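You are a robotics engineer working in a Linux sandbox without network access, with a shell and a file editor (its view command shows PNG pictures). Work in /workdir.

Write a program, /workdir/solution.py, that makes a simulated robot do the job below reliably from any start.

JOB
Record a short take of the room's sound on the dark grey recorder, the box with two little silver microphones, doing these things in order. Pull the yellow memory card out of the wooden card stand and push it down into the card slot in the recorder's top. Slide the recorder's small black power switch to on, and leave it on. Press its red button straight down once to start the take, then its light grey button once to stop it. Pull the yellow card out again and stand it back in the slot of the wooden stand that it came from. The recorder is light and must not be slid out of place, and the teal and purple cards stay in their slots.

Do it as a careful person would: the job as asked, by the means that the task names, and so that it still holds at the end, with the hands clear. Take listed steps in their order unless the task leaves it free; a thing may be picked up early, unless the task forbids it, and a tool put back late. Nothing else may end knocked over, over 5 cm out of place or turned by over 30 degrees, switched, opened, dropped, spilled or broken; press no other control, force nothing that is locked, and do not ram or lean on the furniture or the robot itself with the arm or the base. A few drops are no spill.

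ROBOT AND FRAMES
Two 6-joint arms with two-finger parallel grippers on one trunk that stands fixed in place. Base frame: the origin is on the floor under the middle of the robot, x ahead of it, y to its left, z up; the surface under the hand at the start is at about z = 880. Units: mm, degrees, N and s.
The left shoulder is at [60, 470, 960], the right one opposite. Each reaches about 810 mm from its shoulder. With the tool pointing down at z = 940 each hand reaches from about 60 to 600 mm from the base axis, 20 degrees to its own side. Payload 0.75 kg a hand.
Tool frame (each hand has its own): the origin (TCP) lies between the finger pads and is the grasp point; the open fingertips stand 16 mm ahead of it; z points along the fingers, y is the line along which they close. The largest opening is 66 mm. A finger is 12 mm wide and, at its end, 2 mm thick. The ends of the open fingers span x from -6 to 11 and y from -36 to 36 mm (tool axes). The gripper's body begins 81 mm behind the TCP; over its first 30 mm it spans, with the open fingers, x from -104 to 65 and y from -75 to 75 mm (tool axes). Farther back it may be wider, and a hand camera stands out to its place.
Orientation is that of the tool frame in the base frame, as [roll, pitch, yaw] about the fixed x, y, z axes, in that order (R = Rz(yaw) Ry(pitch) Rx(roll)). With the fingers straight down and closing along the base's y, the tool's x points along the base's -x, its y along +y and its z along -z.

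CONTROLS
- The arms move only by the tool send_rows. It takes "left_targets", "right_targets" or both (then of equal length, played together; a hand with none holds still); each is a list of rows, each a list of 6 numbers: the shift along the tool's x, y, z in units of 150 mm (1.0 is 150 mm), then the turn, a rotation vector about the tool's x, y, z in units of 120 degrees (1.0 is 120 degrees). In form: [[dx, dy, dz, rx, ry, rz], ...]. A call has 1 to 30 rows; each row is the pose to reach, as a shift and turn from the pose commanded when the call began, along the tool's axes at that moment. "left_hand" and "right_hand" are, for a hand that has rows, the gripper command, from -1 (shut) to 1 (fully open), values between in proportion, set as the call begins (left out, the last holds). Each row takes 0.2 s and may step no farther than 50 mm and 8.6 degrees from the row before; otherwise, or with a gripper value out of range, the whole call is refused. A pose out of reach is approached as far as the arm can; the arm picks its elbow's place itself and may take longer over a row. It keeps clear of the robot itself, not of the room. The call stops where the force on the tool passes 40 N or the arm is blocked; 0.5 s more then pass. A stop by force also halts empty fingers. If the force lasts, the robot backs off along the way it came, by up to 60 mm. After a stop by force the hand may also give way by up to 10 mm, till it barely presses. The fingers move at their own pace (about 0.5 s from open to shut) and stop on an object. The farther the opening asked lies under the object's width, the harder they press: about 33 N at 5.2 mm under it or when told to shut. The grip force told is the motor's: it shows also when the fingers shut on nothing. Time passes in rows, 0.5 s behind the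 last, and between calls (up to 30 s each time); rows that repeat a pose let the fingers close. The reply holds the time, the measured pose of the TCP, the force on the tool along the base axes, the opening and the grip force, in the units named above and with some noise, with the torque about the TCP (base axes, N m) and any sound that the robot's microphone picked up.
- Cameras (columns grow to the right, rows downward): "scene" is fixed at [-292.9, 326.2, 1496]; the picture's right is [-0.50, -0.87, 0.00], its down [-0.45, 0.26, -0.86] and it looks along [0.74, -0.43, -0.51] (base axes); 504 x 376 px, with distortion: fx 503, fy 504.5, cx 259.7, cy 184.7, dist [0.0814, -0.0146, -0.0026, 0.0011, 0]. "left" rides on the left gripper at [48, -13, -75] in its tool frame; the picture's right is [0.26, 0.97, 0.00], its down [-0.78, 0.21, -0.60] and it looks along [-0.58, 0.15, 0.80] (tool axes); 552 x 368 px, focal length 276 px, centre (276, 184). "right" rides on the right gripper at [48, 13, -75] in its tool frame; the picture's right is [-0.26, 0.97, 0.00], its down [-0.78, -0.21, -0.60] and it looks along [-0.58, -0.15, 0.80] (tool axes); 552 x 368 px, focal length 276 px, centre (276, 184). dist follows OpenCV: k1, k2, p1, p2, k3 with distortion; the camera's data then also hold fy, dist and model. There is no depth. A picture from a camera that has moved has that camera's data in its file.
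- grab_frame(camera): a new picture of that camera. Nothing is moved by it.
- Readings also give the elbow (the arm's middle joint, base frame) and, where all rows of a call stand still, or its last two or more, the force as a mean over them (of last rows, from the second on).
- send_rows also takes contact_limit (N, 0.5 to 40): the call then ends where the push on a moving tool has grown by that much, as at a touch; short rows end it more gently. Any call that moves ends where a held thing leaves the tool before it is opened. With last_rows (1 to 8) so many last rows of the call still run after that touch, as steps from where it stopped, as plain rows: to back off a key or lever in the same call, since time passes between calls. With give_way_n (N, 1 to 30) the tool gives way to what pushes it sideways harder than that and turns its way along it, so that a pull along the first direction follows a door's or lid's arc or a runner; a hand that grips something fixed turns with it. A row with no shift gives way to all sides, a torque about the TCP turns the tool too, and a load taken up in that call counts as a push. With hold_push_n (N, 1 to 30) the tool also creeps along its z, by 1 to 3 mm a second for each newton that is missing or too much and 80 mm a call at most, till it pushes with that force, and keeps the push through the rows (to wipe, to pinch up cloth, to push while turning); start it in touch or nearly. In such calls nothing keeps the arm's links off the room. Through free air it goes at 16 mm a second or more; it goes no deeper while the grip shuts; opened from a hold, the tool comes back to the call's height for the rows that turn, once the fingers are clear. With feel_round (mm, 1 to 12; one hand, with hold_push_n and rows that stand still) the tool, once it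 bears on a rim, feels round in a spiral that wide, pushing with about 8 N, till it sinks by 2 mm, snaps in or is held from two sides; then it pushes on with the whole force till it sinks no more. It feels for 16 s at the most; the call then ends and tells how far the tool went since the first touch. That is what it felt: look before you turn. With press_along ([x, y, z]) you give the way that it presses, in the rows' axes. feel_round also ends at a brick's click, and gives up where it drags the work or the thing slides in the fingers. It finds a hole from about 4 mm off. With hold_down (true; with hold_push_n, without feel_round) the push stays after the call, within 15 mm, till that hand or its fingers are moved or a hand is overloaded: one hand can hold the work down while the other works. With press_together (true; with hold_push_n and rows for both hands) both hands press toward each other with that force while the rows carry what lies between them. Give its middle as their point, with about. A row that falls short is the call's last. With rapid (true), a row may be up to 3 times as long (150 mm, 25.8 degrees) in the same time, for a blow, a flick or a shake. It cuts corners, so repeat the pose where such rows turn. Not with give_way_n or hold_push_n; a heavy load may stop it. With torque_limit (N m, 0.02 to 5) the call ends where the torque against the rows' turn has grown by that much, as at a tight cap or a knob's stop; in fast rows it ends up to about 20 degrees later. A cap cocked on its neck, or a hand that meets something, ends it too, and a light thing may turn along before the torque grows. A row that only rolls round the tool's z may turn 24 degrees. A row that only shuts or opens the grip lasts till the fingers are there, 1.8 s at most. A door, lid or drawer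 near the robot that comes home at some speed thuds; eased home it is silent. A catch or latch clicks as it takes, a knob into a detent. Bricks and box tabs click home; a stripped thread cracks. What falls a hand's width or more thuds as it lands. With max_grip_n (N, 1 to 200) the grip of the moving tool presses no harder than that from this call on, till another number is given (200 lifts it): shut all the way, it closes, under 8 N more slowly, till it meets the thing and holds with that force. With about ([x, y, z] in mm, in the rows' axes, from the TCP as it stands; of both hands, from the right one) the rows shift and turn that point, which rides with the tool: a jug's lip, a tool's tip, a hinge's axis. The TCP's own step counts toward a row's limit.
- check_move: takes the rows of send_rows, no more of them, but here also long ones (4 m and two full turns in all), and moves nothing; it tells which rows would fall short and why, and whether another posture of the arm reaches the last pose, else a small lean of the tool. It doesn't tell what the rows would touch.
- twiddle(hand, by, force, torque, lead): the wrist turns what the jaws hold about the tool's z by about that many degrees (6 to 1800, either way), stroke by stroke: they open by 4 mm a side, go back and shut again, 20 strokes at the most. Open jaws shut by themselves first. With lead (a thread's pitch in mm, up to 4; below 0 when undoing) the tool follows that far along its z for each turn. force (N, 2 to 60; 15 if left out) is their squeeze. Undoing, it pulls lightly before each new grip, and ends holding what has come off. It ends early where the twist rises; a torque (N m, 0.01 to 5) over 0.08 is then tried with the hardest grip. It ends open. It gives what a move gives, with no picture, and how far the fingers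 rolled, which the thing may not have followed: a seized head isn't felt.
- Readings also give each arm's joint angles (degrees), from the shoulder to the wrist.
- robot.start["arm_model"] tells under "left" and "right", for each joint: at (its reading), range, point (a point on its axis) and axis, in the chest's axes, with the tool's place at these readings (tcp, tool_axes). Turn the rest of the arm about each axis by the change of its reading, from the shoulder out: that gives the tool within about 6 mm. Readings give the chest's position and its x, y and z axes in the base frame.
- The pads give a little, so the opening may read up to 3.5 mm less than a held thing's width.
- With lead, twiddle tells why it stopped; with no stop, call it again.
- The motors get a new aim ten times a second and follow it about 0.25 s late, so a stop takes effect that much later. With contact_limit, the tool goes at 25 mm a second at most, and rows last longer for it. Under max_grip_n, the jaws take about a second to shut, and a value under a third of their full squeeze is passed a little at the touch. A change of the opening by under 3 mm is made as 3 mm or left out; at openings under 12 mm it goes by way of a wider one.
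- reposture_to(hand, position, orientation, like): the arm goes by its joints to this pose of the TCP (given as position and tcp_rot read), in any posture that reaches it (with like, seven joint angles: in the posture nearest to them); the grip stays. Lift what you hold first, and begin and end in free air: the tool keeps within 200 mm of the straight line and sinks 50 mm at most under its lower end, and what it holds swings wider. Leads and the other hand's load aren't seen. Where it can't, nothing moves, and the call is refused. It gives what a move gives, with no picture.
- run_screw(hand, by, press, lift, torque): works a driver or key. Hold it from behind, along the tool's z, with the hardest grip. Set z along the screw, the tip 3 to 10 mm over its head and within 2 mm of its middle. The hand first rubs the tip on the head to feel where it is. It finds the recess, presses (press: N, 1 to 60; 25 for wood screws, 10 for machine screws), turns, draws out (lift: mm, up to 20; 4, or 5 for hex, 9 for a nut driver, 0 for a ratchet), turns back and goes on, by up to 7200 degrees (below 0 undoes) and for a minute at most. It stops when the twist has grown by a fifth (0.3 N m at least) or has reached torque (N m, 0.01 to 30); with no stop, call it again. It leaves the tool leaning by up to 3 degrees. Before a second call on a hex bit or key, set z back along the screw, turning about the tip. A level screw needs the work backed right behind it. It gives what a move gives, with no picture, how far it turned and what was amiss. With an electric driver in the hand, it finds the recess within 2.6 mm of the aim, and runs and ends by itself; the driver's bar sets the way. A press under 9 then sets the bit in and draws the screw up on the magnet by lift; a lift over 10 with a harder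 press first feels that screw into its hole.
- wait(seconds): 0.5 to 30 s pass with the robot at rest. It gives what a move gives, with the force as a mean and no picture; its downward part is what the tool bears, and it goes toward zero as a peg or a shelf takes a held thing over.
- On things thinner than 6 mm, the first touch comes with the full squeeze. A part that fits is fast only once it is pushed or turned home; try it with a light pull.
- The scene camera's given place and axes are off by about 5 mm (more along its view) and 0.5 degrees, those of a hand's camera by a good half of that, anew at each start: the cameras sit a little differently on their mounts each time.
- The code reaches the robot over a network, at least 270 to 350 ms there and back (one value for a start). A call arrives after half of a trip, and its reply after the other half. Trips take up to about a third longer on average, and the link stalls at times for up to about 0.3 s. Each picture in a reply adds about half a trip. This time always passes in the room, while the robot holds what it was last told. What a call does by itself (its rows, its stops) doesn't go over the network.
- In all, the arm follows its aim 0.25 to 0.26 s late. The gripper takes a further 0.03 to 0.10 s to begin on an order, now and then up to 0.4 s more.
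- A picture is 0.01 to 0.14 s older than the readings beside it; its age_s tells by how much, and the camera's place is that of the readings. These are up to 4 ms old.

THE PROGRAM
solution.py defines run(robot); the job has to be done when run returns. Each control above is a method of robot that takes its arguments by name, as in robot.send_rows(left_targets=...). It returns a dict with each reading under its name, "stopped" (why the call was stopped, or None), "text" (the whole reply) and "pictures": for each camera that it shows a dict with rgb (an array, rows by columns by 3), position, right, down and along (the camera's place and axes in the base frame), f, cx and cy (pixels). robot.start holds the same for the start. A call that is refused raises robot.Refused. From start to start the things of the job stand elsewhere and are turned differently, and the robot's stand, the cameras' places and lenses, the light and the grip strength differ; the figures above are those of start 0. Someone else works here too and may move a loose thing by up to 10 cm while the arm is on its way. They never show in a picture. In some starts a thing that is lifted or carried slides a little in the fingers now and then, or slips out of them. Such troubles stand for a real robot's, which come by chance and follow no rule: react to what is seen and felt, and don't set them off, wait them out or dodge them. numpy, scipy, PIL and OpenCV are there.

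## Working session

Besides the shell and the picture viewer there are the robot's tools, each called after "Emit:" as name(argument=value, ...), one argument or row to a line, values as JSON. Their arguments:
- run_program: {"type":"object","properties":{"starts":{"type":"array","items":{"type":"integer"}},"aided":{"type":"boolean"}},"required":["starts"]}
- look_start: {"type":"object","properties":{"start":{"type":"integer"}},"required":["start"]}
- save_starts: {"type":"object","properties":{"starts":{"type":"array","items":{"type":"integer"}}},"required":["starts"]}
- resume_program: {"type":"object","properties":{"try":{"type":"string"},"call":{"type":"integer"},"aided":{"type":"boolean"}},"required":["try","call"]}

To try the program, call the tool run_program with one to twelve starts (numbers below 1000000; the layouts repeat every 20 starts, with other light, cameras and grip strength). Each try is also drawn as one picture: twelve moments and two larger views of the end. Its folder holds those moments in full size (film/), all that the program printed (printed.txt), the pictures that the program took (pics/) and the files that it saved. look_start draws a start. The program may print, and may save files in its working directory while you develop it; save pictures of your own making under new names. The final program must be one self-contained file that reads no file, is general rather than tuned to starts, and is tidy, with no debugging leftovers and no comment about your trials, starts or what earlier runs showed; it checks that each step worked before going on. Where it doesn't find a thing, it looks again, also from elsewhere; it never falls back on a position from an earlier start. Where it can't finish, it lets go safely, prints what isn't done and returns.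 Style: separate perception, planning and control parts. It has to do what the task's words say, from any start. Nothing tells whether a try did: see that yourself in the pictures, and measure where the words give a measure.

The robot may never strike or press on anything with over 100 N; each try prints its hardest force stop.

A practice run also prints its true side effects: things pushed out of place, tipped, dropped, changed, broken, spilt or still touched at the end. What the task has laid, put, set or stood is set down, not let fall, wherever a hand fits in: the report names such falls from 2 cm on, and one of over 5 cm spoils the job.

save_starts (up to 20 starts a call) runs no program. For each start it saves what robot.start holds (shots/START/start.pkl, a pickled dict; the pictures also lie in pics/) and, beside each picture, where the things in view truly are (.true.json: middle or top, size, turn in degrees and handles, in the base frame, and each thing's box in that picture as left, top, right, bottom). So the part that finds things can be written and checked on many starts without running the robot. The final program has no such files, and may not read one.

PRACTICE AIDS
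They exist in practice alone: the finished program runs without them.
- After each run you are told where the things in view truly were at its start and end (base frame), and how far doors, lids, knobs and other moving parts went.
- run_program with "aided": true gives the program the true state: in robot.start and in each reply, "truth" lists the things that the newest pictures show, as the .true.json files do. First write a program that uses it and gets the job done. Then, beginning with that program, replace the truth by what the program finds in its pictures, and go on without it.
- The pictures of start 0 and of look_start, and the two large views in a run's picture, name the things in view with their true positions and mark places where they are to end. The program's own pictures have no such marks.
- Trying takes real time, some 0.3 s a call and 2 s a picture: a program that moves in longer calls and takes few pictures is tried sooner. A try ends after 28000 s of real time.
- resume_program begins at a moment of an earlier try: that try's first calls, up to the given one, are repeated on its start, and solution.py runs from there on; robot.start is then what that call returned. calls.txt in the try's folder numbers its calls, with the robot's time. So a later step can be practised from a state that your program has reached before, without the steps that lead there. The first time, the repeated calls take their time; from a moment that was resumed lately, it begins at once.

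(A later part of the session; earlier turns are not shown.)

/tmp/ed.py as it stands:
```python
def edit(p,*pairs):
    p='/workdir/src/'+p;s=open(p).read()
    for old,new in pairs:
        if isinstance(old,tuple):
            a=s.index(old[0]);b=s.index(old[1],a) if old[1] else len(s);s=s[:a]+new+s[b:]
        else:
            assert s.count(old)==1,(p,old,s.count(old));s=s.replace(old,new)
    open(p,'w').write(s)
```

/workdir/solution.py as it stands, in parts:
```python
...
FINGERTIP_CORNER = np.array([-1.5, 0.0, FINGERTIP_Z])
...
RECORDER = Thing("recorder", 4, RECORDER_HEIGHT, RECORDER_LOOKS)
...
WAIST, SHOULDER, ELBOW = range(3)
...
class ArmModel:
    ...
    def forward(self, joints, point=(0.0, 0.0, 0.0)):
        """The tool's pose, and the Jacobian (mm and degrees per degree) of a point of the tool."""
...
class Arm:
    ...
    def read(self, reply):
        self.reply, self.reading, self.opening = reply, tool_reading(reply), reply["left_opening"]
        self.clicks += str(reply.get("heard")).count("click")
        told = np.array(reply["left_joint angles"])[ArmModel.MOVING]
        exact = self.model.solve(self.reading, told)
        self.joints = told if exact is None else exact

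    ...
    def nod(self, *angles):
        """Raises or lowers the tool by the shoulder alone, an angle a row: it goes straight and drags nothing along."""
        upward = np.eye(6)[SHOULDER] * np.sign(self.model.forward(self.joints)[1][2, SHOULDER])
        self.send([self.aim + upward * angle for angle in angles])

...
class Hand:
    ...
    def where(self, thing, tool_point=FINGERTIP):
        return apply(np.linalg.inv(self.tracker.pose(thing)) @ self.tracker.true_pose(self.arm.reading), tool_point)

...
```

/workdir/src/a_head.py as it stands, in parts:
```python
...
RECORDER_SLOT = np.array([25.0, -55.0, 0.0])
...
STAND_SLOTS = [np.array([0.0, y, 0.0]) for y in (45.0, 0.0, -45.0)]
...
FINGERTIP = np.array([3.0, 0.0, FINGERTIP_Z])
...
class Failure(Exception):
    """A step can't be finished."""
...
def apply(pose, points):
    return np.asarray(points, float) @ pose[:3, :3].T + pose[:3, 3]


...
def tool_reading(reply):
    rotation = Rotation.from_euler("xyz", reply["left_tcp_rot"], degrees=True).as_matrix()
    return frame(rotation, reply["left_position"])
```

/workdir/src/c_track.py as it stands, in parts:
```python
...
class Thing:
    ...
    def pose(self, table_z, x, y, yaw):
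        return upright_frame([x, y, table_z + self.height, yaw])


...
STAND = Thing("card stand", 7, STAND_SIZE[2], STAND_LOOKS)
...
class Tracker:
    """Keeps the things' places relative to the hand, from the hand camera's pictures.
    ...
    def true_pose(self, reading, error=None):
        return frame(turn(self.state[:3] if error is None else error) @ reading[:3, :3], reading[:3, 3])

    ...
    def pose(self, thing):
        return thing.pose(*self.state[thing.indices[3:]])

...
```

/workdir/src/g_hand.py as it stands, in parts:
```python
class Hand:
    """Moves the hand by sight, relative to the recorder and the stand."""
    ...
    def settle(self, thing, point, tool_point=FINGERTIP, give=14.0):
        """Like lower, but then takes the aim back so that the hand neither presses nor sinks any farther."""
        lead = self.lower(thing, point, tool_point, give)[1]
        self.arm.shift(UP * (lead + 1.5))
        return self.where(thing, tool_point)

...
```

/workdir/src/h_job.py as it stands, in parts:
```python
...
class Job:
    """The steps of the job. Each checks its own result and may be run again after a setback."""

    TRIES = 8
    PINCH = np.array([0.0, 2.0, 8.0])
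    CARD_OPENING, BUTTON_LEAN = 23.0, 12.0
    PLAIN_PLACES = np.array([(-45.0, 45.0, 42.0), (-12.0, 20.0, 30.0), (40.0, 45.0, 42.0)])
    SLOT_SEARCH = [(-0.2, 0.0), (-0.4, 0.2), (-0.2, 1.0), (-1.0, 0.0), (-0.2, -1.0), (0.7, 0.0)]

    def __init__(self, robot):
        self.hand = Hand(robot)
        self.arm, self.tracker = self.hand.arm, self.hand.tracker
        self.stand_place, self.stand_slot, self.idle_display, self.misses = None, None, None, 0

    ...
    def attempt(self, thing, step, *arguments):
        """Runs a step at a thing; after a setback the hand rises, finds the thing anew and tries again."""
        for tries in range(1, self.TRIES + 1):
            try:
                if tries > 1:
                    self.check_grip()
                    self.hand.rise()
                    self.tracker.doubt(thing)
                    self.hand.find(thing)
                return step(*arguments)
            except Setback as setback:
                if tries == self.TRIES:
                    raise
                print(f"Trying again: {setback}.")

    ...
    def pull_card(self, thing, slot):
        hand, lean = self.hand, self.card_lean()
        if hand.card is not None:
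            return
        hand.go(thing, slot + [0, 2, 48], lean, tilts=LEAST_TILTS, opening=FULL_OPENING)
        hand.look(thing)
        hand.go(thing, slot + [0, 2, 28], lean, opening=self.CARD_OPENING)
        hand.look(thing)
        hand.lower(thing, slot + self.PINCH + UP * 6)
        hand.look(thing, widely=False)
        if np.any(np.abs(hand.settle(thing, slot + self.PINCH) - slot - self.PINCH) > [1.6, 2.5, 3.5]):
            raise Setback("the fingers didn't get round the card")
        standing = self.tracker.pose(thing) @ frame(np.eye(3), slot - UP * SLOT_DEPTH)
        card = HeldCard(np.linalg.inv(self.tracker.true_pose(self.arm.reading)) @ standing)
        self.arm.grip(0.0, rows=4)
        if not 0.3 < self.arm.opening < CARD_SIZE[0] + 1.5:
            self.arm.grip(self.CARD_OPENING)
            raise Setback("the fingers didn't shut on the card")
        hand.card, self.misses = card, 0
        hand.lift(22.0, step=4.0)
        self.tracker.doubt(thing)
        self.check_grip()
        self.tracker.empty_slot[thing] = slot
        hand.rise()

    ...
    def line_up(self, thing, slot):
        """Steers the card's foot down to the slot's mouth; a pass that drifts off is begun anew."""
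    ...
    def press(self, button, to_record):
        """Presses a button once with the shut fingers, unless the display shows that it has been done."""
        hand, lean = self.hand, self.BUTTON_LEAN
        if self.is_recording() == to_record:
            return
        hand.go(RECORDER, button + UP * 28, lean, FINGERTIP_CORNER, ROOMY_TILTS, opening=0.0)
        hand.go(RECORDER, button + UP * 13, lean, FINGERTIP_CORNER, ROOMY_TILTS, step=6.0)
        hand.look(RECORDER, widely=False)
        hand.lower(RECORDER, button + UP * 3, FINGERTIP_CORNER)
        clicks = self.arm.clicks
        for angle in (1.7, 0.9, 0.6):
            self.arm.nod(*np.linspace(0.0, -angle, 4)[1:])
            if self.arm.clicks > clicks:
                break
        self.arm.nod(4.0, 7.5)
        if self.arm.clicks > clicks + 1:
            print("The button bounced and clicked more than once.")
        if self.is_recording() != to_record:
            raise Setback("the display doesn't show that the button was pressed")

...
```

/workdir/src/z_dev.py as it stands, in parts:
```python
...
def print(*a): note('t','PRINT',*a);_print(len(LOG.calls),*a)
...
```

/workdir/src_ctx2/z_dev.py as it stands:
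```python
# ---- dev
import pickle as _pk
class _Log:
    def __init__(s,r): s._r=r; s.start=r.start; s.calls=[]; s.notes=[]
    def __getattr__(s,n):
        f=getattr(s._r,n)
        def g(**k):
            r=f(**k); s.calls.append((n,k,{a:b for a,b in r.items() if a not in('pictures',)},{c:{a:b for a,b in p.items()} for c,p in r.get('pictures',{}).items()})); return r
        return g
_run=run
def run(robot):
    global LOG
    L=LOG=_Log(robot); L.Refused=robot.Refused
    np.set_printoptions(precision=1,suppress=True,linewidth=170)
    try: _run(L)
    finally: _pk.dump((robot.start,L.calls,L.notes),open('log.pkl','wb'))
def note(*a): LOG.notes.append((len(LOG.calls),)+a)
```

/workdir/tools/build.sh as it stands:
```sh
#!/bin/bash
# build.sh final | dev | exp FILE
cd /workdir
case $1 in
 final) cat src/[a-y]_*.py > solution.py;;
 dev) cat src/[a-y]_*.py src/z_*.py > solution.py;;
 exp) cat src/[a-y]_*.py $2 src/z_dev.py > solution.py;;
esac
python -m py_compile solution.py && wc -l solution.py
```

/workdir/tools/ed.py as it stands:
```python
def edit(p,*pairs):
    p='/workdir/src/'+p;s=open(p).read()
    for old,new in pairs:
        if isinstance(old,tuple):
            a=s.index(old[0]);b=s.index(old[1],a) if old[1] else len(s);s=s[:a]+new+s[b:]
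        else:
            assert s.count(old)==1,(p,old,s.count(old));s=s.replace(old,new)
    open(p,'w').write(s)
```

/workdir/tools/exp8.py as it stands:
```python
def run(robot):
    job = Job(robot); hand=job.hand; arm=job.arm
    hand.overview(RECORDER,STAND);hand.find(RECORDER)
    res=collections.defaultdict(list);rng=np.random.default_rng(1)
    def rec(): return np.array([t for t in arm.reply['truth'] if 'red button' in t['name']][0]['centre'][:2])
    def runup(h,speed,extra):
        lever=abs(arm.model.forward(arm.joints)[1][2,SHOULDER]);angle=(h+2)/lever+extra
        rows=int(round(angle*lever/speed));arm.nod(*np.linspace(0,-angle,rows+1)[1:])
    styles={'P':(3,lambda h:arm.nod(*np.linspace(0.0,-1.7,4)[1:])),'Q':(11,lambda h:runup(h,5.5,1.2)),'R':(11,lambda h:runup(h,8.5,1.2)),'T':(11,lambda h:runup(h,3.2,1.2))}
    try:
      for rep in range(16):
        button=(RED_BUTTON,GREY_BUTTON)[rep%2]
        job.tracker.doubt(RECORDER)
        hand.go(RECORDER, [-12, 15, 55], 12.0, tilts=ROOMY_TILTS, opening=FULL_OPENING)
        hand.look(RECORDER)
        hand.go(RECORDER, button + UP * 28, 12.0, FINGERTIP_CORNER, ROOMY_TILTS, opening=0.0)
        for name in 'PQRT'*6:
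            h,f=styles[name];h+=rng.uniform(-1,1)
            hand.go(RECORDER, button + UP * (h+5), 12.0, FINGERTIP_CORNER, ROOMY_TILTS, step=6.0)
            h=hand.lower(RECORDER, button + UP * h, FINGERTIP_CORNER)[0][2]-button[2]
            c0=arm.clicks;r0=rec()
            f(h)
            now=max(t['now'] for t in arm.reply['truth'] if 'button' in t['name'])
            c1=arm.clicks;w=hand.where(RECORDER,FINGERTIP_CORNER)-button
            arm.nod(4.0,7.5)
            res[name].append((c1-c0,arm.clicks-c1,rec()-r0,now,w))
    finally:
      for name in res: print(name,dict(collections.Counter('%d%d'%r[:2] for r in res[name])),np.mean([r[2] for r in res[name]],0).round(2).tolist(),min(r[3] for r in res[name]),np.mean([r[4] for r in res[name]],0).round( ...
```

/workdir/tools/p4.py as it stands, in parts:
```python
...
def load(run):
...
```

Emit:
run_program(
  starts=[1011,1002,1017,1004],
  aided=true,
)

```text
start 1011: the program ran to its end; ended at 4317 s after 3438 calls; force stops 0; side effects: none; picture: runs/033_start1011/film.png
truly, at the start (base frame, mm): memory card middle [500.0, 45.0, 902.0], turned -90.0 degrees; recorder's card slot top [545.0, 125.0, 906.0], turned -90.0 degrees; recorder power switch middle [486.0, 120.0, 923.0], slid to 0.0 (shut 0.0, open 12.0); recorder's red button middle [492.0, 235.0, 920.0], slid to -0.0 (shut 0.0, open 2.0); recorder's grey button middle [492.0, 190.0, 920.0], slid to -0.0 (shut 0.0, open 2.0); card stand's left slot top [500.0, 45.0, 886.0], turned -90.0 degrees; lid middle [380.0, -744.0, 1058.0], turned -68.0 degrees; guitar lead middle [520.0, -459.0, 1152.0]; phones knob middle [416.0, -596.0, 960.0], turned to 60.0 degrees (shut 0.0, open 270.0); effects send knob middle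 [390.0, -534.0, 957.0], turned to 135.0 degrees (shut 0.0, open 270.0); effects bass knob middle [421.0, -532.0, 961.0], turned to 135.0 degrees (shut 0.0, open 270.0); mixer power switch middle [456.0, -598.0, 964.0], slid to -0.0 (shut 0.0, open 12.0); phantom power switch middle [454.0, -566.0, 964.0], slid to -0.0 (shut 0.0, open 12.0); effects treble knob middle [452.0, -531.0, 966.0], turned to 135.0 degrees (shut 0.0, open 270.0); effects pan knob middle [360.0, -535.0, 951.0], turned to 135.0 degrees (shut 0.0, open 270.0); aux send knob middle [389.0, -503.0, 957.0], turned to 135.0 degrees (shut 0.0, open 270.0)
truly, at the end (base frame, mm): recorder's red button middle [524.0, 212.0, 920.0], slid to -0.0 (shut 0.0, open 2.0); recorder's grey button middle [523.0, 167.0, 920.0], slid to -0.0 (shut 0.0, open 2.0); desk recorder middle [575.0, 156.0, 899.0], turned -91.0 degrees; lid middle [380.0, -744.0, 1058.0], turned -68.0 degrees; memory card middle [500.0, 0.0, 902.0], turned -90.0 degrees; card stand middle [500.0, 0.0, 889.0], turned -90.0 degrees; guitar lead middle [520.0, -459.0, 1152.0]; phones knob middle [416.0, -596.0, 960.0], turned to 60.0 degrees (shut 0.0, open 270.0); effects send knob middle [390.0, -534.0, 957.0], turned to 135.0 degrees (shut 0.0, open 270.0); effects bass knob middle [421.0, -532.0, 961.0], turned to 135.0 degrees (shut 0.0, open 270.0); mixer power switch middle [456.0, -598.0, 964.0], slid to -0.0 (shut 0.0, open 12.0); phantom power switch middle [454.0, -566.0, 964.0], slid to -0.0 (shut 0.0, open 12.0); effects treble knob middle [452.0, -531.0, 966.0], turned to 135.0 degrees (shut 0.0, open 270.0); effects pan knob middle [360.0, -535.0, 951.0], turned to 135.0 degrees (shut 0.0, open 270.0); aux send knob middle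 [389.0, -503.0, 957.0], turned to 135.0 degrees (shut 0.0, open 270.0); aux bass knob middle [419.0, -501.0, 961.0], turned to 135.0 degrees (shut 0.0, open 270.0)
truly, parts that move: recorder power switch slides from 0 (shut) to 12 (open) mm: 0 at the start, 0 to 0.3 on the way, 0.3 at the end; recorder's red button slides from 0 (shut) to 2 (open) mm: -0 at the start, -0 to 2 on the way, -0 at the end; recorder's grey button slides from 0 (shut) to 2 (open) mm: -0 at the start, -0 to 2 on the way, -0 at the end; phones knob turns from 0 (shut) to 270 (open) degrees: 60 at the start, 60 to 60 on the way, 60 at the end; effects send knob turns from 0 (shut) to 270 (open) degrees: 135 at the start, 135 to 135 on the way, 135 at the end; effects bass knob turns from 0 (shut) to 270 (open) degrees: 135 at the start, 135 to 135 on the way, 135 at the end; mixer power switch slides from 0 (shut) to 12 (open) mm: -0 at the start, -0 to -0 on the way, -0 at the end; phantom power switch slides from 0 (shut) to 12 (open) mm: -0 at the start, -0 to -0 on the way, -0 at the end
P {'10': 95, '00': 1} [0.08, -0.08] 0.6 [0.4, -0.2, -1.8]
Q {'10': 95, '20': 1} [0.12, -0.05] 2.0 [0.4, -0.1, -1.8]
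R {'10': 94, '20': 2} [0.07, -0.04] 2.0 [0.2, -0.2, -1.8]
T {'10': 91, '20': 5} [0.05, -0.06] 2.0 [-0.0, -0.4, -1.8]

start 1002: the program ran to its end; ended at 4533 s after 3628 calls; force stops 0; side effects: recorder was pushed out of place; picture: runs/033_start1002/film.png
truly, at the start (base frame, mm): memory card middle [276.0, 45.0, 902.0], turned -90.0 degrees; recorder's card slot top [321.0, 125.0, 906.0], turned -90.0 degrees; recorder power switch middle [262.0, 120.0, 923.0], slid to 0.0 (shut 0.0, open 12.0); recorder's red button middle [268.0, 235.0, 920.0], slid to -0.0 (shut 0.0, open 2.0); recorder's grey button middle [268.0, 190.0, 920.0], slid to -0.0 (shut 0.0, open 2.0); card stand's left slot top [276.0, 45.0, 886.0], turned -90.0 degrees; lid middle [380.0, -744.0, 1058.0], turned -68.0 degrees; guitar lead middle [520.0, -459.0, 1152.0]; phones knob middle [416.0, -596.0, 960.0], turned to 60.0 degrees (shut 0.0, open 270.0); effects send knob middle [390.0, -534.0, 957.0], turned to 135.0 degrees (shut 0.0, open 270.0); effects bass knob middle [421.0, -532.0, 961.0], turned to 135.0 degrees (shut 0.0, open 270.0); phantom power switch middle [454.0, -566.0, 964.0], slid to -0.0 (shut 0.0, open 12.0); mixer power switch middle [456.0, -598.0, 964.0], slid to -0.0 (shut 0.0, open 12.0); effects treble knob middle [452.0, -531.0, 966.0], turned to 135.0 degrees (shut 0.0, open 270.0); effects pan knob middle [360.0, -535.0, 951.0], turned to 135.0 degrees (shut 0.0, open 270.0); headphones middle [390.0, 520.0, 917.0], turned -70.0 degrees
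truly, at the end (base frame, mm): memory card middle [281.0, 23.0, 902.0], turned -92.0 degrees; recorder's card slot top [362.0, 73.0, 906.0], turned -90.0 degrees; recorder power switch middle [303.0, 69.0, 923.0], slid to 0.2 (shut 0.0, open 12.0); recorder's red button middle [310.0, 184.0, 920.0], slid to -0.0 (shut 0.0, open 2.0); recorder's grey button middle [310.0, 139.0, 920.0], slid to -0.0 (shut 0.0, open 2.0); card stand's left slot top [281.0, 22.0, 886.0], turned -92.0 degrees; desk recorder middle [362.0, 128.0, 899.0], turned -90.0 degrees; memory card middle [280.0, -23.0, 902.0], turned -92.0 degrees; lid middle [380.0, -744.0, 1058.0], turned -68.0 degrees; card stand middle [280.0, -23.0, 889.0], turned -92.0 degrees; guitar lead middle [520.0, -459.0, 1152.0]; phones knob middle [416.0, -596.0, 960.0], turned to 60.0 degrees (shut 0.0, open 270.0); effects send knob middle [390.0, -534.0, 957.0], turned to 135.0 degrees (shut 0.0, open 270.0); effects bass knob middle [421.0, -532.0, 961.0], turned to 135.0 degrees (shut 0.0, open 270.0); phantom power switch middle [454.0, -566.0, 964.0], slid to -0.0 (shut 0.0, open 12.0); mixer power switch middle [456.0, -598.0, 964.0], slid to -0.0 (shut 0.0, open 12.0)
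truly, parts that move: recorder power switch slides from 0 (shut) to 12 (open) mm: 0 at the start, 0 to 0.2 on the way, 0.2 at the end; recorder's red button slides from 0 (shut) to 2 (open) mm: -0 at the start, -0 to 2 on the way, -0 at the end; recorder's grey button slides from 0 (shut) to 2 (open) mm: -0 at the start, -0 to 2 on the way, -0 at the end; phones knob turns from 0 (shut) to 270 (open) degrees: 60 at the start, 60 to 60 on the way, 60 at the end; effects send knob turns from 0 (shut) to 270 (open) degrees: 135 at the start, 135 to 135 on the way, 135 at the end; effects bass knob turns from 0 (shut) to 270 (open) degrees: 135 at the start, 135 to 135 on the way, 135 at the end; phantom power switch slides from 0 (shut) to 12 (open) mm: -0 at the start, -0 to -0 on the way, -0 at the end; mixer power switch slides from 0 (shut) to 12 (open) mm: -0 at the start, -0 to -0 on the way, -0 at the end
P {'10': 95, '20': 1} [0.08, -0.14] 2.0 [0.1, -0.0, -1.7]
Q {'10': 95, '20': 1} [0.19, -0.2] 2.0 [0.2, 0.1, -1.8]
R {'10': 87, '20': 9} [0.05, -0.08] 2.0 [-0.2, 0.5, -1.8]
T {'20': 1, '10': 95} [0.11, -0.11] 2.0 [0.1, 0.2, -1.9]

start 1017: the program ran to its end; ended at 4060 s after 3204 calls; force stops 0; side effects: recorder was pushed out of place; picture: runs/033_start1017/film.png
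truly, at the start (base frame, mm): memory card middle [526.0, 45.0, 902.0], turned -90.0 degrees; recorder's card slot top [571.0, 125.0, 906.0], turned -90.0 degrees; recorder power switch middle [512.0, 120.0, 923.0], slid to 0.0 (shut 0.0, open 12.0); recorder's red button middle [518.0, 235.0, 920.0], slid to -0.0 (shut 0.0, open 2.0); recorder's grey button middle [518.0, 190.0, 920.0], slid to -0.0 (shut 0.0, open 2.0); card stand's left slot top [526.0, 45.0, 886.0], turned -90.0 degrees; lid middle [430.0, -744.0, 1058.0], turned -68.0 degrees; effects pan knob middle [410.0, -535.0, 951.0], turned to 135.0 degrees (shut 0.0, open 270.0); phones knob middle [466.0, -596.0, 960.0], turned to 60.0 degrees (shut 0.0, open 270.0); effects send knob middle [440.0, -534.0, 957.0], turned to 135.0 degrees (shut 0.0, open 270.0); effects bass knob middle [471.0, -532.0, 961.0], turned to 135.0 degrees (shut 0.0, open 270.0); aux pan knob middle [408.0, -504.0, 951.0], turned to 135.0 degrees (shut 0.0, open 270.0); aux send knob middle [439.0, -503.0, 957.0], turned to 135.0 degrees (shut 0.0, open 270.0); mixer power switch middle [506.0, -598.0, 964.0], slid to -0.0 (shut 0.0, open 12.0); phantom power switch middle [504.0, -566.0, 964.0], slid to -0.0 (shut 0.0, open 12.0); guitar lead middle [570.0, -459.0, 1152.0]
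truly, at the end (base frame, mm): memory card middle [526.0, 45.0, 902.0], turned -90.0 degrees; recorder's card slot top [613.0, 94.0, 906.0], turned -93.0 degrees; recorder power switch middle [554.0, 92.0, 923.0], slid to 0.3 (shut 0.0, open 12.0); recorder's red button middle [565.0, 206.0, 920.0], slid to -0.0 (shut 0.0, open 2.0); recorder's grey button middle [563.0, 161.0, 920.0], slid to -0.0 (shut 0.0, open 2.0); card stand's left slot top [526.0, 45.0, 886.0], turned -90.0 degrees; desk recorder middle [615.0, 149.0, 899.0], turned -93.0 degrees; memory card middle [526.0, 0.0, 902.0], turned -90.0 degrees; lid middle [430.0, -744.0, 1058.0], turned -68.0 degrees; card stand middle [526.0, 0.0, 889.0], turned -90.0 degrees; effects pan knob middle [410.0, -535.0, 951.0], turned to 135.0 degrees (shut 0.0, open 270.0); phones knob middle [466.0, -596.0, 960.0], turned to 60.0 degrees (shut 0.0, open 270.0); effects send knob middle [440.0, -534.0, 957.0], turned to 135.0 degrees (shut 0.0, open 270.0); effects bass knob middle [471.0, -532.0, 961.0], turned to 135.0 degrees (shut 0.0, open 270.0); aux pan knob middle [408.0, -504.0, 951.0], turned to 135.0 degrees (shut 0.0, open 270.0); aux send knob middle [439.0, -503.0, 957.0], turned to 135.0 degrees (shut 0.0, open 270.0)
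truly, parts that move: recorder power switch slides from 0 (shut) to 12 (open) mm: 0 at the start, 0 to 0.3 on the way, 0.3 at the end; recorder's red button slides from 0 (shut) to 2 (open) mm: -0 at the start, -0 to 2 on the way, -0 at the end; recorder's grey button slides from 0 (shut) to 2 (open) mm: -0 at the start, -0 to 2 on the way, -0 at the end; effects pan knob turns from 0 (shut) to 270 (open) degrees: 135 at the start, 135 to 135 on the way, 135 at the end; phones knob turns from 0 (shut) to 270 (open) degrees: 60 at the start, 60 to 60 on the way, 60 at the end; effects send knob turns from 0 (shut) to 270 (open) degrees: 135 at the start, 135 to 135 on the way, 135 at the end; effects bass knob turns from 0 (shut) to 270 (open) degrees: 135 at the start, 135 to 135 on the way, 135 at the end; aux pan knob turns from 0 (shut) to 270 (open) degrees: 135 at the start, 135 to 135 on the way, 135 at the end
P {'10': 91, '02': 1, '00': 4} [0.14, -0.11] -0.0 [0.2, -0.1, -1.8]
Q {'10': 96} [0.15, -0.07] 2.0 [-0.1, -0.2, -2.0]
R {'10': 95, '20': 1} [0.09, -0.05] 2.0 [-0.3, 0.0, -1.9]
T {'10': 93, '20': 3} [0.11, -0.06] 2.0 [-0.2, -0.2, -2.0]

start 1004: the program ran to its end; ended at 4112 s after 3204 calls; force stops 0; side effects: recorder was pushed out of place; picture: runs/033_start1004/film.png
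truly, at the start (base frame, mm): memory card middle [476.0, 45.0, 902.0], turned -90.0 degrees; recorder's card slot top [521.0, 125.0, 906.0], turned -90.0 degrees; recorder power switch middle [462.0, 120.0, 923.0], slid to 0.0 (shut 0.0, open 12.0); recorder's red button middle [468.0, 235.0, 920.0], slid to -0.0 (shut 0.0, open 2.0); recorder's grey button middle [468.0, 190.0, 920.0], slid to -0.0 (shut 0.0, open 2.0); card stand's left slot top [476.0, 45.0, 886.0], turned -90.0 degrees; effects channel fader middle [367.0, -539.0, 939.0], slid to -0.0 (shut 0.0, open 56.0); aux channel fader middle [365.0, -508.0, 939.0], slid to -0.0 (shut 0.0, open 56.0); main fader middle [369.0, -600.0, 939.0], slid to -0.0 (shut 0.0, open 56.0); computer channel fader middle [364.0, -477.0, 939.0], slid to -0.0 (shut 0.0, open 56.0); keys channel fader middle [363.0, -446.0, 939.0], slid to -0.0 (shut 0.0, open 56.0); guitar channel fader middle [361.0, -415.0, 939.0], slid to -0.0 (shut 0.0, open 56.0); effects pan knob middle [460.0, -535.0, 951.0], turned to 135.0 degrees (shut 0.0, open 270.0); desk recorder middle [520.0, 180.0, 899.0], turned -90.0 degrees; aux pan knob middle [458.0, -504.0, 951.0], turned to 135.0 degrees (shut 0.0, open 270.0); computer pan knob middle [457.0, -473.0, 951.0], turned to 135.0 degrees (shut 0.0, open 270.0)
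truly, at the end (base frame, mm): memory card middle [482.0, 34.0, 902.0], turned -95.0 degrees; recorder's card slot top [576.0, 78.0, 906.0], turned -95.0 degrees; recorder power switch middle [517.0, 78.0, 923.0], slid to 0.3 (shut 0.0, open 12.0); recorder's red button middle [534.0, 192.0, 920.0], slid to -0.0 (shut 0.0, open 2.0); recorder's grey button middle [530.0, 147.0, 920.0], slid to -0.0 (shut 0.0, open 2.0); card stand's left slot top [482.0, 34.0, 886.0], turned -95.0 degrees; desk recorder middle [581.0, 133.0, 899.0], turned -95.0 degrees; memory card middle [478.0, -11.0, 902.0], turned -95.0 degrees; card stand middle [478.0, -11.0, 889.0], turned -95.0 degrees; memory card middle [474.0, -57.0, 902.0], turned -96.0 degrees; effects channel fader middle [367.0, -539.0, 939.0], slid to -0.0 (shut 0.0, open 56.0); aux channel fader middle [365.0, -508.0, 939.0], slid to -0.0 (shut 0.0, open 56.0); main fader middle [369.0, -600.0, 939.0], slid to -0.0 (shut 0.0, open 56.0); computer channel fader middle [364.0, -477.0, 939.0], slid to -0.0 (shut 0.0, open 56.0); keys channel fader middle [363.0, -446.0, 939.0], slid to -0.0 (shut 0.0, open 56.0); corner first drawer middle [484.0, 224.0, 725.0], slid to 0.0 (shut 0.0, open 260.0)
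truly, parts that move: recorder power switch slides from 0 (shut) to 12 (open) mm: 0 at the start, 0 to 0.3 on the way, 0.3 at the end; recorder's red button slides from 0 (shut) to 2 (open) mm: -0 at the start, -0 to 2 on the way, -0 at the end; recorder's grey button slides from 0 (shut) to 2 (open) mm: -0 at the start, -0 to 2 on the way, -0 at the end; effects channel fader slides from 0 (shut) to 56 (open) mm: -0 at the start, -0 to -0 on the way, -0 at the end; aux channel fader slides from 0 (shut) to 56 (open) mm: -0 at the start, -0 to -0 on the way, -0 at the end; main fader slides from 0 (shut) to 56 (open) mm: -0 at the start, -0 to -0 on the way, -0 at the end; computer channel fader slides from 0 (shut) to 56 (open) mm: -0 at the start, -0 to -0 on the way, -0 at the end; keys channel fader slides from 0 (shut) to 56 (open) mm: -0 at the start, -0 to -0 on the way, -0 at the end
P {'10': 92, '20': 3, '00': 1} [0.21, -0.16] -0.0 [0.3, -0.1, -1.4]
Q {'10': 93, '20': 3} [0.22, -0.11] 2.0 [0.1, -0.2, -1.4]
R {'10': 94, '20': 2} [0.12, -0.05] 2.0 [-0.2, -0.3, -1.4]
T {'10': 91, '20': 5} [0.14, -0.12] 2.0 [-0.1, -0.1, -1.4]
```

```bash
cd /workdir
python - <<'EOF'
s=open('/workdir/tools/exp8.py').read()
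a=s.index("    styles=");b=s.index("    try:")
s=s[:a]+"""    def near(h):
        lever=abs(arm.model.forward(arm.joints)[1][2,SHOULDER])
        for _ in range(8):
            z=hand.where(RECORDER,FINGERTIP_CORNER)[2]-button[2]
            if z<h: break
            arm.nod(-np.clip(z-h+.4,.6,1.2)/lever)
    def U(h): near(1.1);arm.nod(-1.4)
    def V(h): near(1.1);arm.nod(-.75,-1.5)
    def W(h): arm.nod(-.3,-.9,-1.9)
    styles={'U':(3,U),'V':(3,V),'W':(3,W)}
"""+s[b:]
s=s.replace("'PQRT'*6","'UVW'*8").replace("h+=rng.uniform(-1,1)","h+=rng.uniform(-.5,.5)")
open('/workdir/tools/exp9.py','w').write(s)
EOF
cat src/[a-y]_*.py tools/exp9.py > solution.py
```

```text
(no output)
```

Emit:
run_program(
  starts=[1011,1002,1004],
  aided=true,
)

```text
start 1011: the program ran to its end; ended at 4981 s after 4191 calls; force stops 0; side effects: none; picture: runs/034_start1011/film.png
truly, at the start (base frame, mm): memory card middle [500.0, 45.0, 902.0], turned -90.0 degrees; recorder's card slot top [545.0, 125.0, 906.0], turned -90.0 degrees; recorder power switch middle [486.0, 120.0, 923.0], slid to 0.0 (shut 0.0, open 12.0); recorder's red button middle [492.0, 235.0, 920.0], slid to -0.0 (shut 0.0, open 2.0); recorder's grey button middle [492.0, 190.0, 920.0], slid to -0.0 (shut 0.0, open 2.0); card stand's left slot top [500.0, 45.0, 886.0], turned -90.0 degrees; lid middle [380.0, -744.0, 1058.0], turned -68.0 degrees; guitar lead middle [520.0, -459.0, 1152.0]; phones knob middle [416.0, -596.0, 960.0], turned to 60.0 degrees (shut 0.0, open 270.0); effects send knob middle [390.0, -534.0, 957.0], turned to 135.0 degrees (shut 0.0, open 270.0); effects bass knob middle [421.0, -532.0, 961.0], turned to 135.0 degrees (shut 0.0, open 270.0);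 mixer power switch middle [456.0, -598.0, 964.0], slid to -0.0 (shut 0.0, open 12.0); phantom power switch middle [454.0, -566.0, 964.0], slid to -0.0 (shut 0.0, open 12.0); effects treble knob middle [452.0, -531.0, 966.0], turned to 135.0 degrees (shut 0.0, open 270.0); effects pan knob middle [360.0, -535.0, 951.0], turned to 135.0 degrees (shut 0.0, open 270.0); aux send knob middle [389.0, -503.0, 957.0], turned to 135.0 degrees (shut 0.0, open 270.0)
truly, at the end (base frame, mm): recorder's red button middle [525.0, 213.0, 920.0], slid to -0.0 (shut 0.0, open 2.0); recorder's grey button middle [523.0, 168.0, 920.0], slid to -0.0 (shut 0.0, open 2.0); desk recorder middle [575.0, 157.0, 899.0], turned -92.0 degrees; lid middle [380.0, -744.0, 1058.0], turned -68.0 degrees; memory card middle [500.0, 0.0, 902.0], turned -90.0 degrees; card stand middle [500.0, 0.0, 889.0], turned -90.0 degrees; guitar lead middle [520.0, -459.0, 1152.0]; phones knob middle [416.0, -596.0, 960.0], turned to 60.0 degrees (shut 0.0, open 270.0); effects send knob middle [390.0, -534.0, 957.0], turned to 135.0 degrees (shut 0.0, open 270.0); effects bass knob middle [421.0, -532.0, 961.0], turned to 135.0 degrees (shut 0.0, open 270.0); mixer power switch middle [456.0, -598.0, 964.0], slid to -0.0 (shut 0.0, open 12.0); phantom power switch middle [454.0, -566.0, 964.0], slid to -0.0 (shut 0.0, open 12.0); effects treble knob middle [452.0, -531.0, 966.0], turned to 135.0 degrees (shut 0.0, open 270.0); effects pan knob middle [360.0, -535.0, 951.0], turned to 135.0 degrees (shut 0.0, open 270.0); aux send knob middle [389.0, -503.0, 957.0], turned to 135.0 degrees (shut 0.0, open 270.0); aux bass knob middle [419.0, -501.0, 961.0], turned to 135.0 degrees (shut 0.0, open 270.0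)
truly, parts that move: recorder power switch slides from 0 (shut) to 12 (open) mm: 0 at the start, 0 to 0.2 on the way, 0.2 at the end; recorder's red button slides from 0 (shut) to 2 (open) mm: -0 at the start, -0 to 2 on the way, -0 at the end; recorder's grey button slides from 0 (shut) to 2 (open) mm: -0 at the start, -0 to 2 on the way, -0 at the end; phones knob turns from 0 (shut) to 270 (open) degrees: 60 at the start, 60 to 60 on the way, 60 at the end; effects send knob turns from 0 (shut) to 270 (open) degrees: 135 at the start, 135 to 135 on the way, 135 at the end; effects bass knob turns from 0 (shut) to 270 (open) degrees: 135 at the start, 135 to 135 on the way, 135 at the end; mixer power switch slides from 0 (shut) to 12 (open) mm: -0 at the start, -0 to -0 on the way, -0 at the end; phantom power switch slides from 0 (shut) to 12 (open) mm: -0 at the start, -0 to -0 on the way, -0 at the end
U {'10': 124, '20': 3, '01': 1} [0.09, -0.02] 0.8 [0.1, -0.1, -1.8]
V {'10': 126, '20': 2} [0.07, -0.04] 2.0 [0.3, -0.1, -1.8]
W {'10': 128} [0.1, -0.12] 2.0 [0.4, -0.3, -1.8]

start 1002: the program ran to its end; ended at 5379 s after 4470 calls; force stops 0; side effects: none; picture: runs/034_start1002/film.png
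truly, at the start (base frame, mm): memory card middle [276.0, 45.0, 902.0], turned -90.0 degrees; recorder's card slot top [321.0, 125.0, 906.0], turned -90.0 degrees; recorder power switch middle [262.0, 120.0, 923.0], slid to 0.0 (shut 0.0, open 12.0); recorder's red button middle [268.0, 235.0, 920.0], slid to -0.0 (shut 0.0, open 2.0); recorder's grey button middle [268.0, 190.0, 920.0], slid to -0.0 (shut 0.0, open 2.0); card stand's left slot top [276.0, 45.0, 886.0], turned -90.0 degrees; lid middle [380.0, -744.0, 1058.0], turned -68.0 degrees; guitar lead middle [520.0, -459.0, 1152.0]; phones knob middle [416.0, -596.0, 960.0], turned to 60.0 degrees (shut 0.0, open 270.0); effects send knob middle [390.0, -534.0, 957.0], turned to 135.0 degrees (shut 0.0, open 270.0); effects bass knob middle [421.0, -532.0, 961.0], turned to 135.0 degrees (shut 0.0, open 270.0); phantom power switch middle [454.0, -566.0, 964.0], slid to -0.0 (shut 0.0, open 12.0); mixer power switch middle [456.0, -598.0, 964.0], slid to -0.0 (shut 0.0, open 12.0); effects treble knob middle [452.0, -531.0, 966.0], turned to 135.0 degrees (shut 0.0, open 270.0); effects pan knob middle [360.0, -535.0, 951.0], turned to 135.0 degrees (shut 0.0, open 270.0); headphones middle [390.0, 520.0, 917.0], turned -70.0 degrees
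truly, at the end (base frame, mm): memory card middle [276.0, 45.0, 902.0], turned -90.0 degrees; recorder's card slot top [344.0, 99.0, 906.0], turned -90.0 degrees; recorder power switch middle [286.0, 94.0, 923.0], slid to 0.4 (shut 0.0, open 12.0); recorder's red button middle [291.0, 209.0, 920.0], slid to -0.0 (shut 0.0, open 2.0); recorder's grey button middle [291.0, 164.0, 920.0], slid to -0.0 (shut 0.0, open 2.0); card stand's left slot top [276.0, 45.0, 886.0], turned -90.0 degrees; desk recorder middle [343.0, 154.0, 899.0], turned -90.0 degrees; memory card middle [276.0, 0.0, 902.0], turned -90.0 degrees; card stand middle [276.0, 0.0, 889.0], turned -90.0 degrees; lid middle [380.0, -744.0, 1058.0], turned -68.0 degrees; guitar lead middle [520.0, -459.0, 1152.0]; phones knob middle [416.0, -596.0, 960.0], turned to 60.0 degrees (shut 0.0, open 270.0); effects send knob middle [390.0, -534.0, 957.0], turned to 135.0 degrees (shut 0.0, open 270.0); effects bass knob middle [421.0, -532.0, 961.0], turned to 135.0 degrees (shut 0.0, open 270.0); mixer power switch middle [456.0, -598.0, 964.0], slid to -0.0 (shut 0.0, open 12.0); phantom power switch middle [454.0, -566.0, 964.0], slid to -0.0 (shut 0.0, open 12.0)
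truly, parts that move: recorder power switch slides from 0 (shut) to 12 (open) mm: 0 at the start, 0 to 0.4 on the way, 0.4 at the end; recorder's red button slides from 0 (shut) to 2 (open) mm: -0 at the start, -0 to 2 on the way, -0 at the end; recorder's grey button slides from 0 (shut) to 2 (open) mm: -0 at the start, -0 to 2 on the way, -0 at the end; phones knob turns from 0 (shut) to 270 (open) degrees: 60 at the start, 60 to 60 on the way, 60 at the end; effects send knob turns from 0 (shut) to 270 (open) degrees: 135 at the start, 135 to 135 on the way, 135 at the end; effects bass knob turns from 0 (shut) to 270 (open) degrees: 135 at the start, 135 to 135 on the way, 135 at the end; phantom power switch slides from 0 (shut) to 12 (open) mm: -0 at the start, -0 to -0 on the way, -0 at the end; mixer power switch slides from 0 (shut) to 12 (open) mm: -0 at the start, -0 to -0 on the way, -0 at the end
U {'10': 126, '20': 2} [0.08, -0.05] 2.0 [0.2, 0.2, -1.8]
V {'10': 125, '20': 3} [0.05, -0.09] 2.0 [0.3, -0.0, -1.8]
W {'10': 127, '20': 1} [0.05, -0.07] 2.0 [0.3, 0.1, -1.8]

start 1004: the program ran to its end; ended at 4837 s after 3992 calls; force stops 0; side effects: recorder was pushed out of place; picture: runs/034_start1004/film.png
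truly, at the start (base frame, mm): memory card middle [476.0, 45.0, 902.0], turned -90.0 degrees; recorder's card slot top [521.0, 125.0, 906.0], turned -90.0 degrees; recorder power switch middle [462.0, 120.0, 923.0], slid to 0.0 (shut 0.0, open 12.0); recorder's red button middle [468.0, 235.0, 920.0], slid to -0.0 (shut 0.0, open 2.0); recorder's grey button middle [468.0, 190.0, 920.0], slid to -0.0 (shut 0.0, open 2.0); card stand's left slot top [476.0, 45.0, 886.0], turned -90.0 degrees; effects channel fader middle [367.0, -539.0, 939.0], slid to -0.0 (shut 0.0, open 56.0); aux channel fader middle [365.0, -508.0, 939.0], slid to -0.0 (shut 0.0, open 56.0); main fader middle [369.0, -600.0, 939.0], slid to -0.0 (shut 0.0, open 56.0); computer channel fader middle [364.0, -477.0, 939.0], slid to -0.0 (shut 0.0, open 56.0); keys channel fader middle [363.0, -446.0, 939.0], slid to -0.0 (shut 0.0, open 56.0); guitar channel fader middle [361.0, -415.0, 939.0], slid to -0.0 (shut 0.0, open 56.0); effects pan knob middle [460.0, -535.0, 951.0], turned to 135.0 degrees (shut 0.0, open 270.0); desk recorder middle [520.0, 180.0, 899.0], turned -90.0 degrees; aux pan knob middle [458.0, -504.0, 951.0], turned to 135.0 degrees (shut 0.0, open 270.0); computer pan knob middle [457.0, -473.0, 951.0], turned to 135.0 degrees (shut 0.0, open 270.0)
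truly, at the end (base frame, mm): memory card middle [481.0, 36.0, 902.0], turned -94.0 degrees; recorder's card slot top [569.0, 83.0, 906.0], turned -93.0 degrees; recorder power switch middle [510.0, 81.0, 923.0], slid to 0.3 (shut 0.0, open 12.0); recorder's red button middle [523.0, 196.0, 920.0], slid to -0.0 (shut 0.0, open 2.0); recorder's grey button middle [520.0, 151.0, 920.0], slid to -0.0 (shut 0.0, open 2.0); card stand's left slot top [481.0, 35.0, 886.0], turned -94.0 degrees; desk recorder middle [572.0, 138.0, 899.0], turned -93.0 degrees; memory card middle [478.0, -10.0, 902.0], turned -94.0 degrees; card stand middle [478.0, -10.0, 889.0], turned -94.0 degrees; memory card middle [475.0, -55.0, 902.0], turned -94.0 degrees; effects channel fader middle [367.0, -539.0, 939.0], slid to -0.0 (shut 0.0, open 56.0); aux channel fader middle [365.0, -508.0, 939.0], slid to -0.0 (shut 0.0, open 56.0); main fader middle [369.0, -600.0, 939.0], slid to -0.0 (shut 0.0, open 56.0); computer channel fader middle [364.0, -477.0, 939.0], slid to -0.0 (shut 0.0, open 56.0); keys channel fader middle [363.0, -446.0, 939.0], slid to -0.0 (shut 0.0, open 56.0); corner first drawer middle [484.0, 224.0, 725.0], slid to 0.0 (shut 0.0, open 260.0)
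truly, parts that move: recorder power switch slides from 0 (shut) to 12 (open) mm: 0 at the start, 0 to 0.3 on the way, 0.3 at the end; recorder's red button slides from 0 (shut) to 2 (open) mm: -0 at the start, -0 to 2 on the way, -0 at the end; recorder's grey button slides from 0 (shut) to 2 (open) mm: -0 at the start, -0 to 2 on the way, -0 at the end; effects channel fader slides from 0 (shut) to 56 (open) mm: -0 at the start, -0 to -0 on the way, -0 at the end; aux channel fader slides from 0 (shut) to 56 (open) mm: -0 at the start, -0 to -0 on the way, -0 at the end; main fader slides from 0 (shut) to 56 (open) mm: -0 at the start, -0 to -0 on the way, -0 at the end; computer channel fader slides from 0 (shut) to 56 (open) mm: -0 at the start, -0 to -0 on the way, -0 at the end; keys channel fader slides from 0 (shut) to 56 (open) mm: -0 at the start, -0 to -0 on the way, -0 at the end
U {'10': 124, '20': 3, '00': 1} [0.11, -0.12] 0.1 [0.3, -0.3, -1.6]
V {'10': 125, '20': 3} [0.21, -0.09] 2.0 [0.3, -0.2, -1.7]
W {'10': 127, '20': 1} [0.11, -0.09] 2.0 [0.4, -0.2, -1.7]
```

```bash
cd /workdir
cat > /tmp/e.py <<'EOF'
exec(open('tools/ed.py').read())
edit('h_job.py',
("""        for angle in (1.7, 0.9, 0.6):
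            self.arm.nod(*np.linspace(0.0, -angle, 4)[1:])
""","""        for stroke in self.STROKES:
            self.arm.nod(*stroke)
"""),
("""
    def __init__(self, robot):
        self.hand = Hand(robot)""","""
    # Shoulder angles of a press, and of its sequels if no click comes. They gather speed so that the finger doesn't waver.
    STROKES = [(-0.3, -0.9, -1.9), (-0.25, -0.8), (-0.2, -0.6)]

    def __init__(self, robot):
        self.hand = Hand(robot)"""))
EOF
python /tmp/e.py; tools/build.sh final; cat > tools/pinch.py <<'EOF'
exec(open('tools/dv.py').read())
for g in sys.argv[1:]:
  for d in sorted(glob.glob('runs/'+g+'*')):
    if not glob.glob(d+'/log.pkl'): continue
    s,c,n=pickle.load(open(d+'/log.pkl','rb'));out=[]
    looks=[x for x in n if x[1]=='look']
    for L in [x for x in n if x[1]=='t' and x[2]=='lower']:
        lk=[x for x in looks if x[0]<=L[0]][-1];i=L[0]
        if lk[9] is not None or not 20<c[i-1][2].get('left_opening',0)<26 or c[i][0]!='send_rows': continue
        K=Tracker(s);K.state=lk[2];th=STAND if lk[6] else RECORDER;slot=STAND_SLOTS[0] if lk[6] else RECORDER_SLOT
        P=[(apply(np.linalg.inv(K.pose(th))@K.true_pose(tool_reading(c[j][2])),FINGERTIP)-slot-Job.PINCH).round(1).tolist() for j in (i-1,i,i+1)]
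        out.append('%s %s'%(th.name[0],P[1:]))
    print(d[5:],' | '.join(out))
EOF
python tools/pinch.py 024 025 029 031
```

```text
1225 solution.py
024_start100 c [[-0.3, 0.0, -0.3], [-0.4, 0.0, -0.7]] | r [[0.5, 0.4, -0.9], [0.4, 0.0, -1.0]]
024_start101 c [[-1.4, 0.6, -1.2], [-2.7, 1.2, -1.3]] | r [[-1.0, 0.2, 0.0], [-1.8, 0.4, -0.0]]
024_start103 c [[-1.1, 0.9, -0.4], [-0.6, 1.2, -0.4]] | r [[1.0, 0.3, -1.5], [0.3, 0.3, -1.6]]
024_start105 c [[0.1, -0.5, -0.3], [-0.2, -0.5, -0.5]] | r [[-0.2, 0.2, 0.1], [0.0, 0.6, -0.1]]
024_start112 c [[-1.5, 0.8, -0.5], [-1.7, 0.6, -0.3]] | r [[-1.3, -0.3, 0.4], [-0.8, -0.7, 0.3]]
024_start113 c [[0.4, -0.3, -0.7], [0.1, -0.9, -1.0]] | r [[-0.4, 0.9, -2.3], [-0.7, 0.7, -2.3]]
025_start102 c [[0.2, 0.3, -0.9], [0.2, 0.2, -1.0]]
025_start116 c [[0.1, -0.3, -0.5], [-0.5, -0.2, -0.5]] | r [[-0.5, -0.4, -0.7], [-1.1, -1.1, -0.8]]
025_start118 c [[0.9, -0.3, 0.3], [0.2, 0.8, -0.2]] | r [[-0.2, 0.4, 0.3], [0.1, -0.0, 0.6]]
029_start102 c [[0.3, 0.5, 0.1], [0.2, 0.4, 0.0]] | r [[0.0, 0.4, -0.3], [0.1, 0.2, -0.3]]
029_start107 c [[-1.1, -0.2, -1.5], [-1.6, 0.6, -1.6]] | r [[-0.5, -0.8, -1.2], [-1.4, -1.2, -0.6]]
029_start45 c [[-0.3, 1.5, -0.4], [0.5, 1.3, -0.3]] | r [[0.5, 0.2, -0.8], [0.5, 0.3, -1.0]]
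031_start1004 c [[-0.7, -0.5, -0.7], [-1.1, -1.1, -0.7]] | r [[-0.9, 0.7, -0.3], [-0.8, 1.0, -0.1]]
031_start1011 c [[-1.5, 0.4, -3.2], [-2.1, 0.4, -1.0]] | r [[-0.8, -0.7, -3.3], [-1.4, -0.6, -3.1]]
031_start1018 c [[-0.0, 0.6, -0.2], [-0.0, 0.4, -0.2]] | r [[-0.1, -0.3, -0.2], [-0.4, -0.7, -0.2]]
```

```bash
cd /workdir; cat > /tmp/e.py <<'EOF'
exec(open('tools/ed.py').read())
edit('h_job.py',
("""        if np.any(np.abs(hand.settle(thing, slot + self.PINCH) - slot - self.PINCH) > [1.6, 2.5, 3.5]):
""","""        if np.any(np.abs(hand.settle(thing, slot + self.PINCH) - slot - self.PINCH) > self.PINCH_LEEWAY + 0.3 * self.misses):
            self.misses += 1
"""),
("    PINCH = np.array([0.0, 2.0, 8.0])\n","    PINCH, PINCH_LEEWAY = np.array([0.0, 2.0, 8.0]), np.array([1.6, 2.5, 3.5])\n"),
("        hand.card, self.misses = card, 0\n","        hand.card = card\n"),
("""tries again.\"\"\"
        for tries in""","""tries again.\"\"\"
        self.misses = 0
        for tries in"""))
EOF
python /tmp/e.py; cat > tools/exp10.py <<'EOF'


def _fail(self,thing,slot):
    self.line_up(thing,slot)
    raise Failure('of a test')
Job.insert_card=_fail
EOF
tools/build.sh exp tools/exp10.py
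```

```text
1277 solution.py
```

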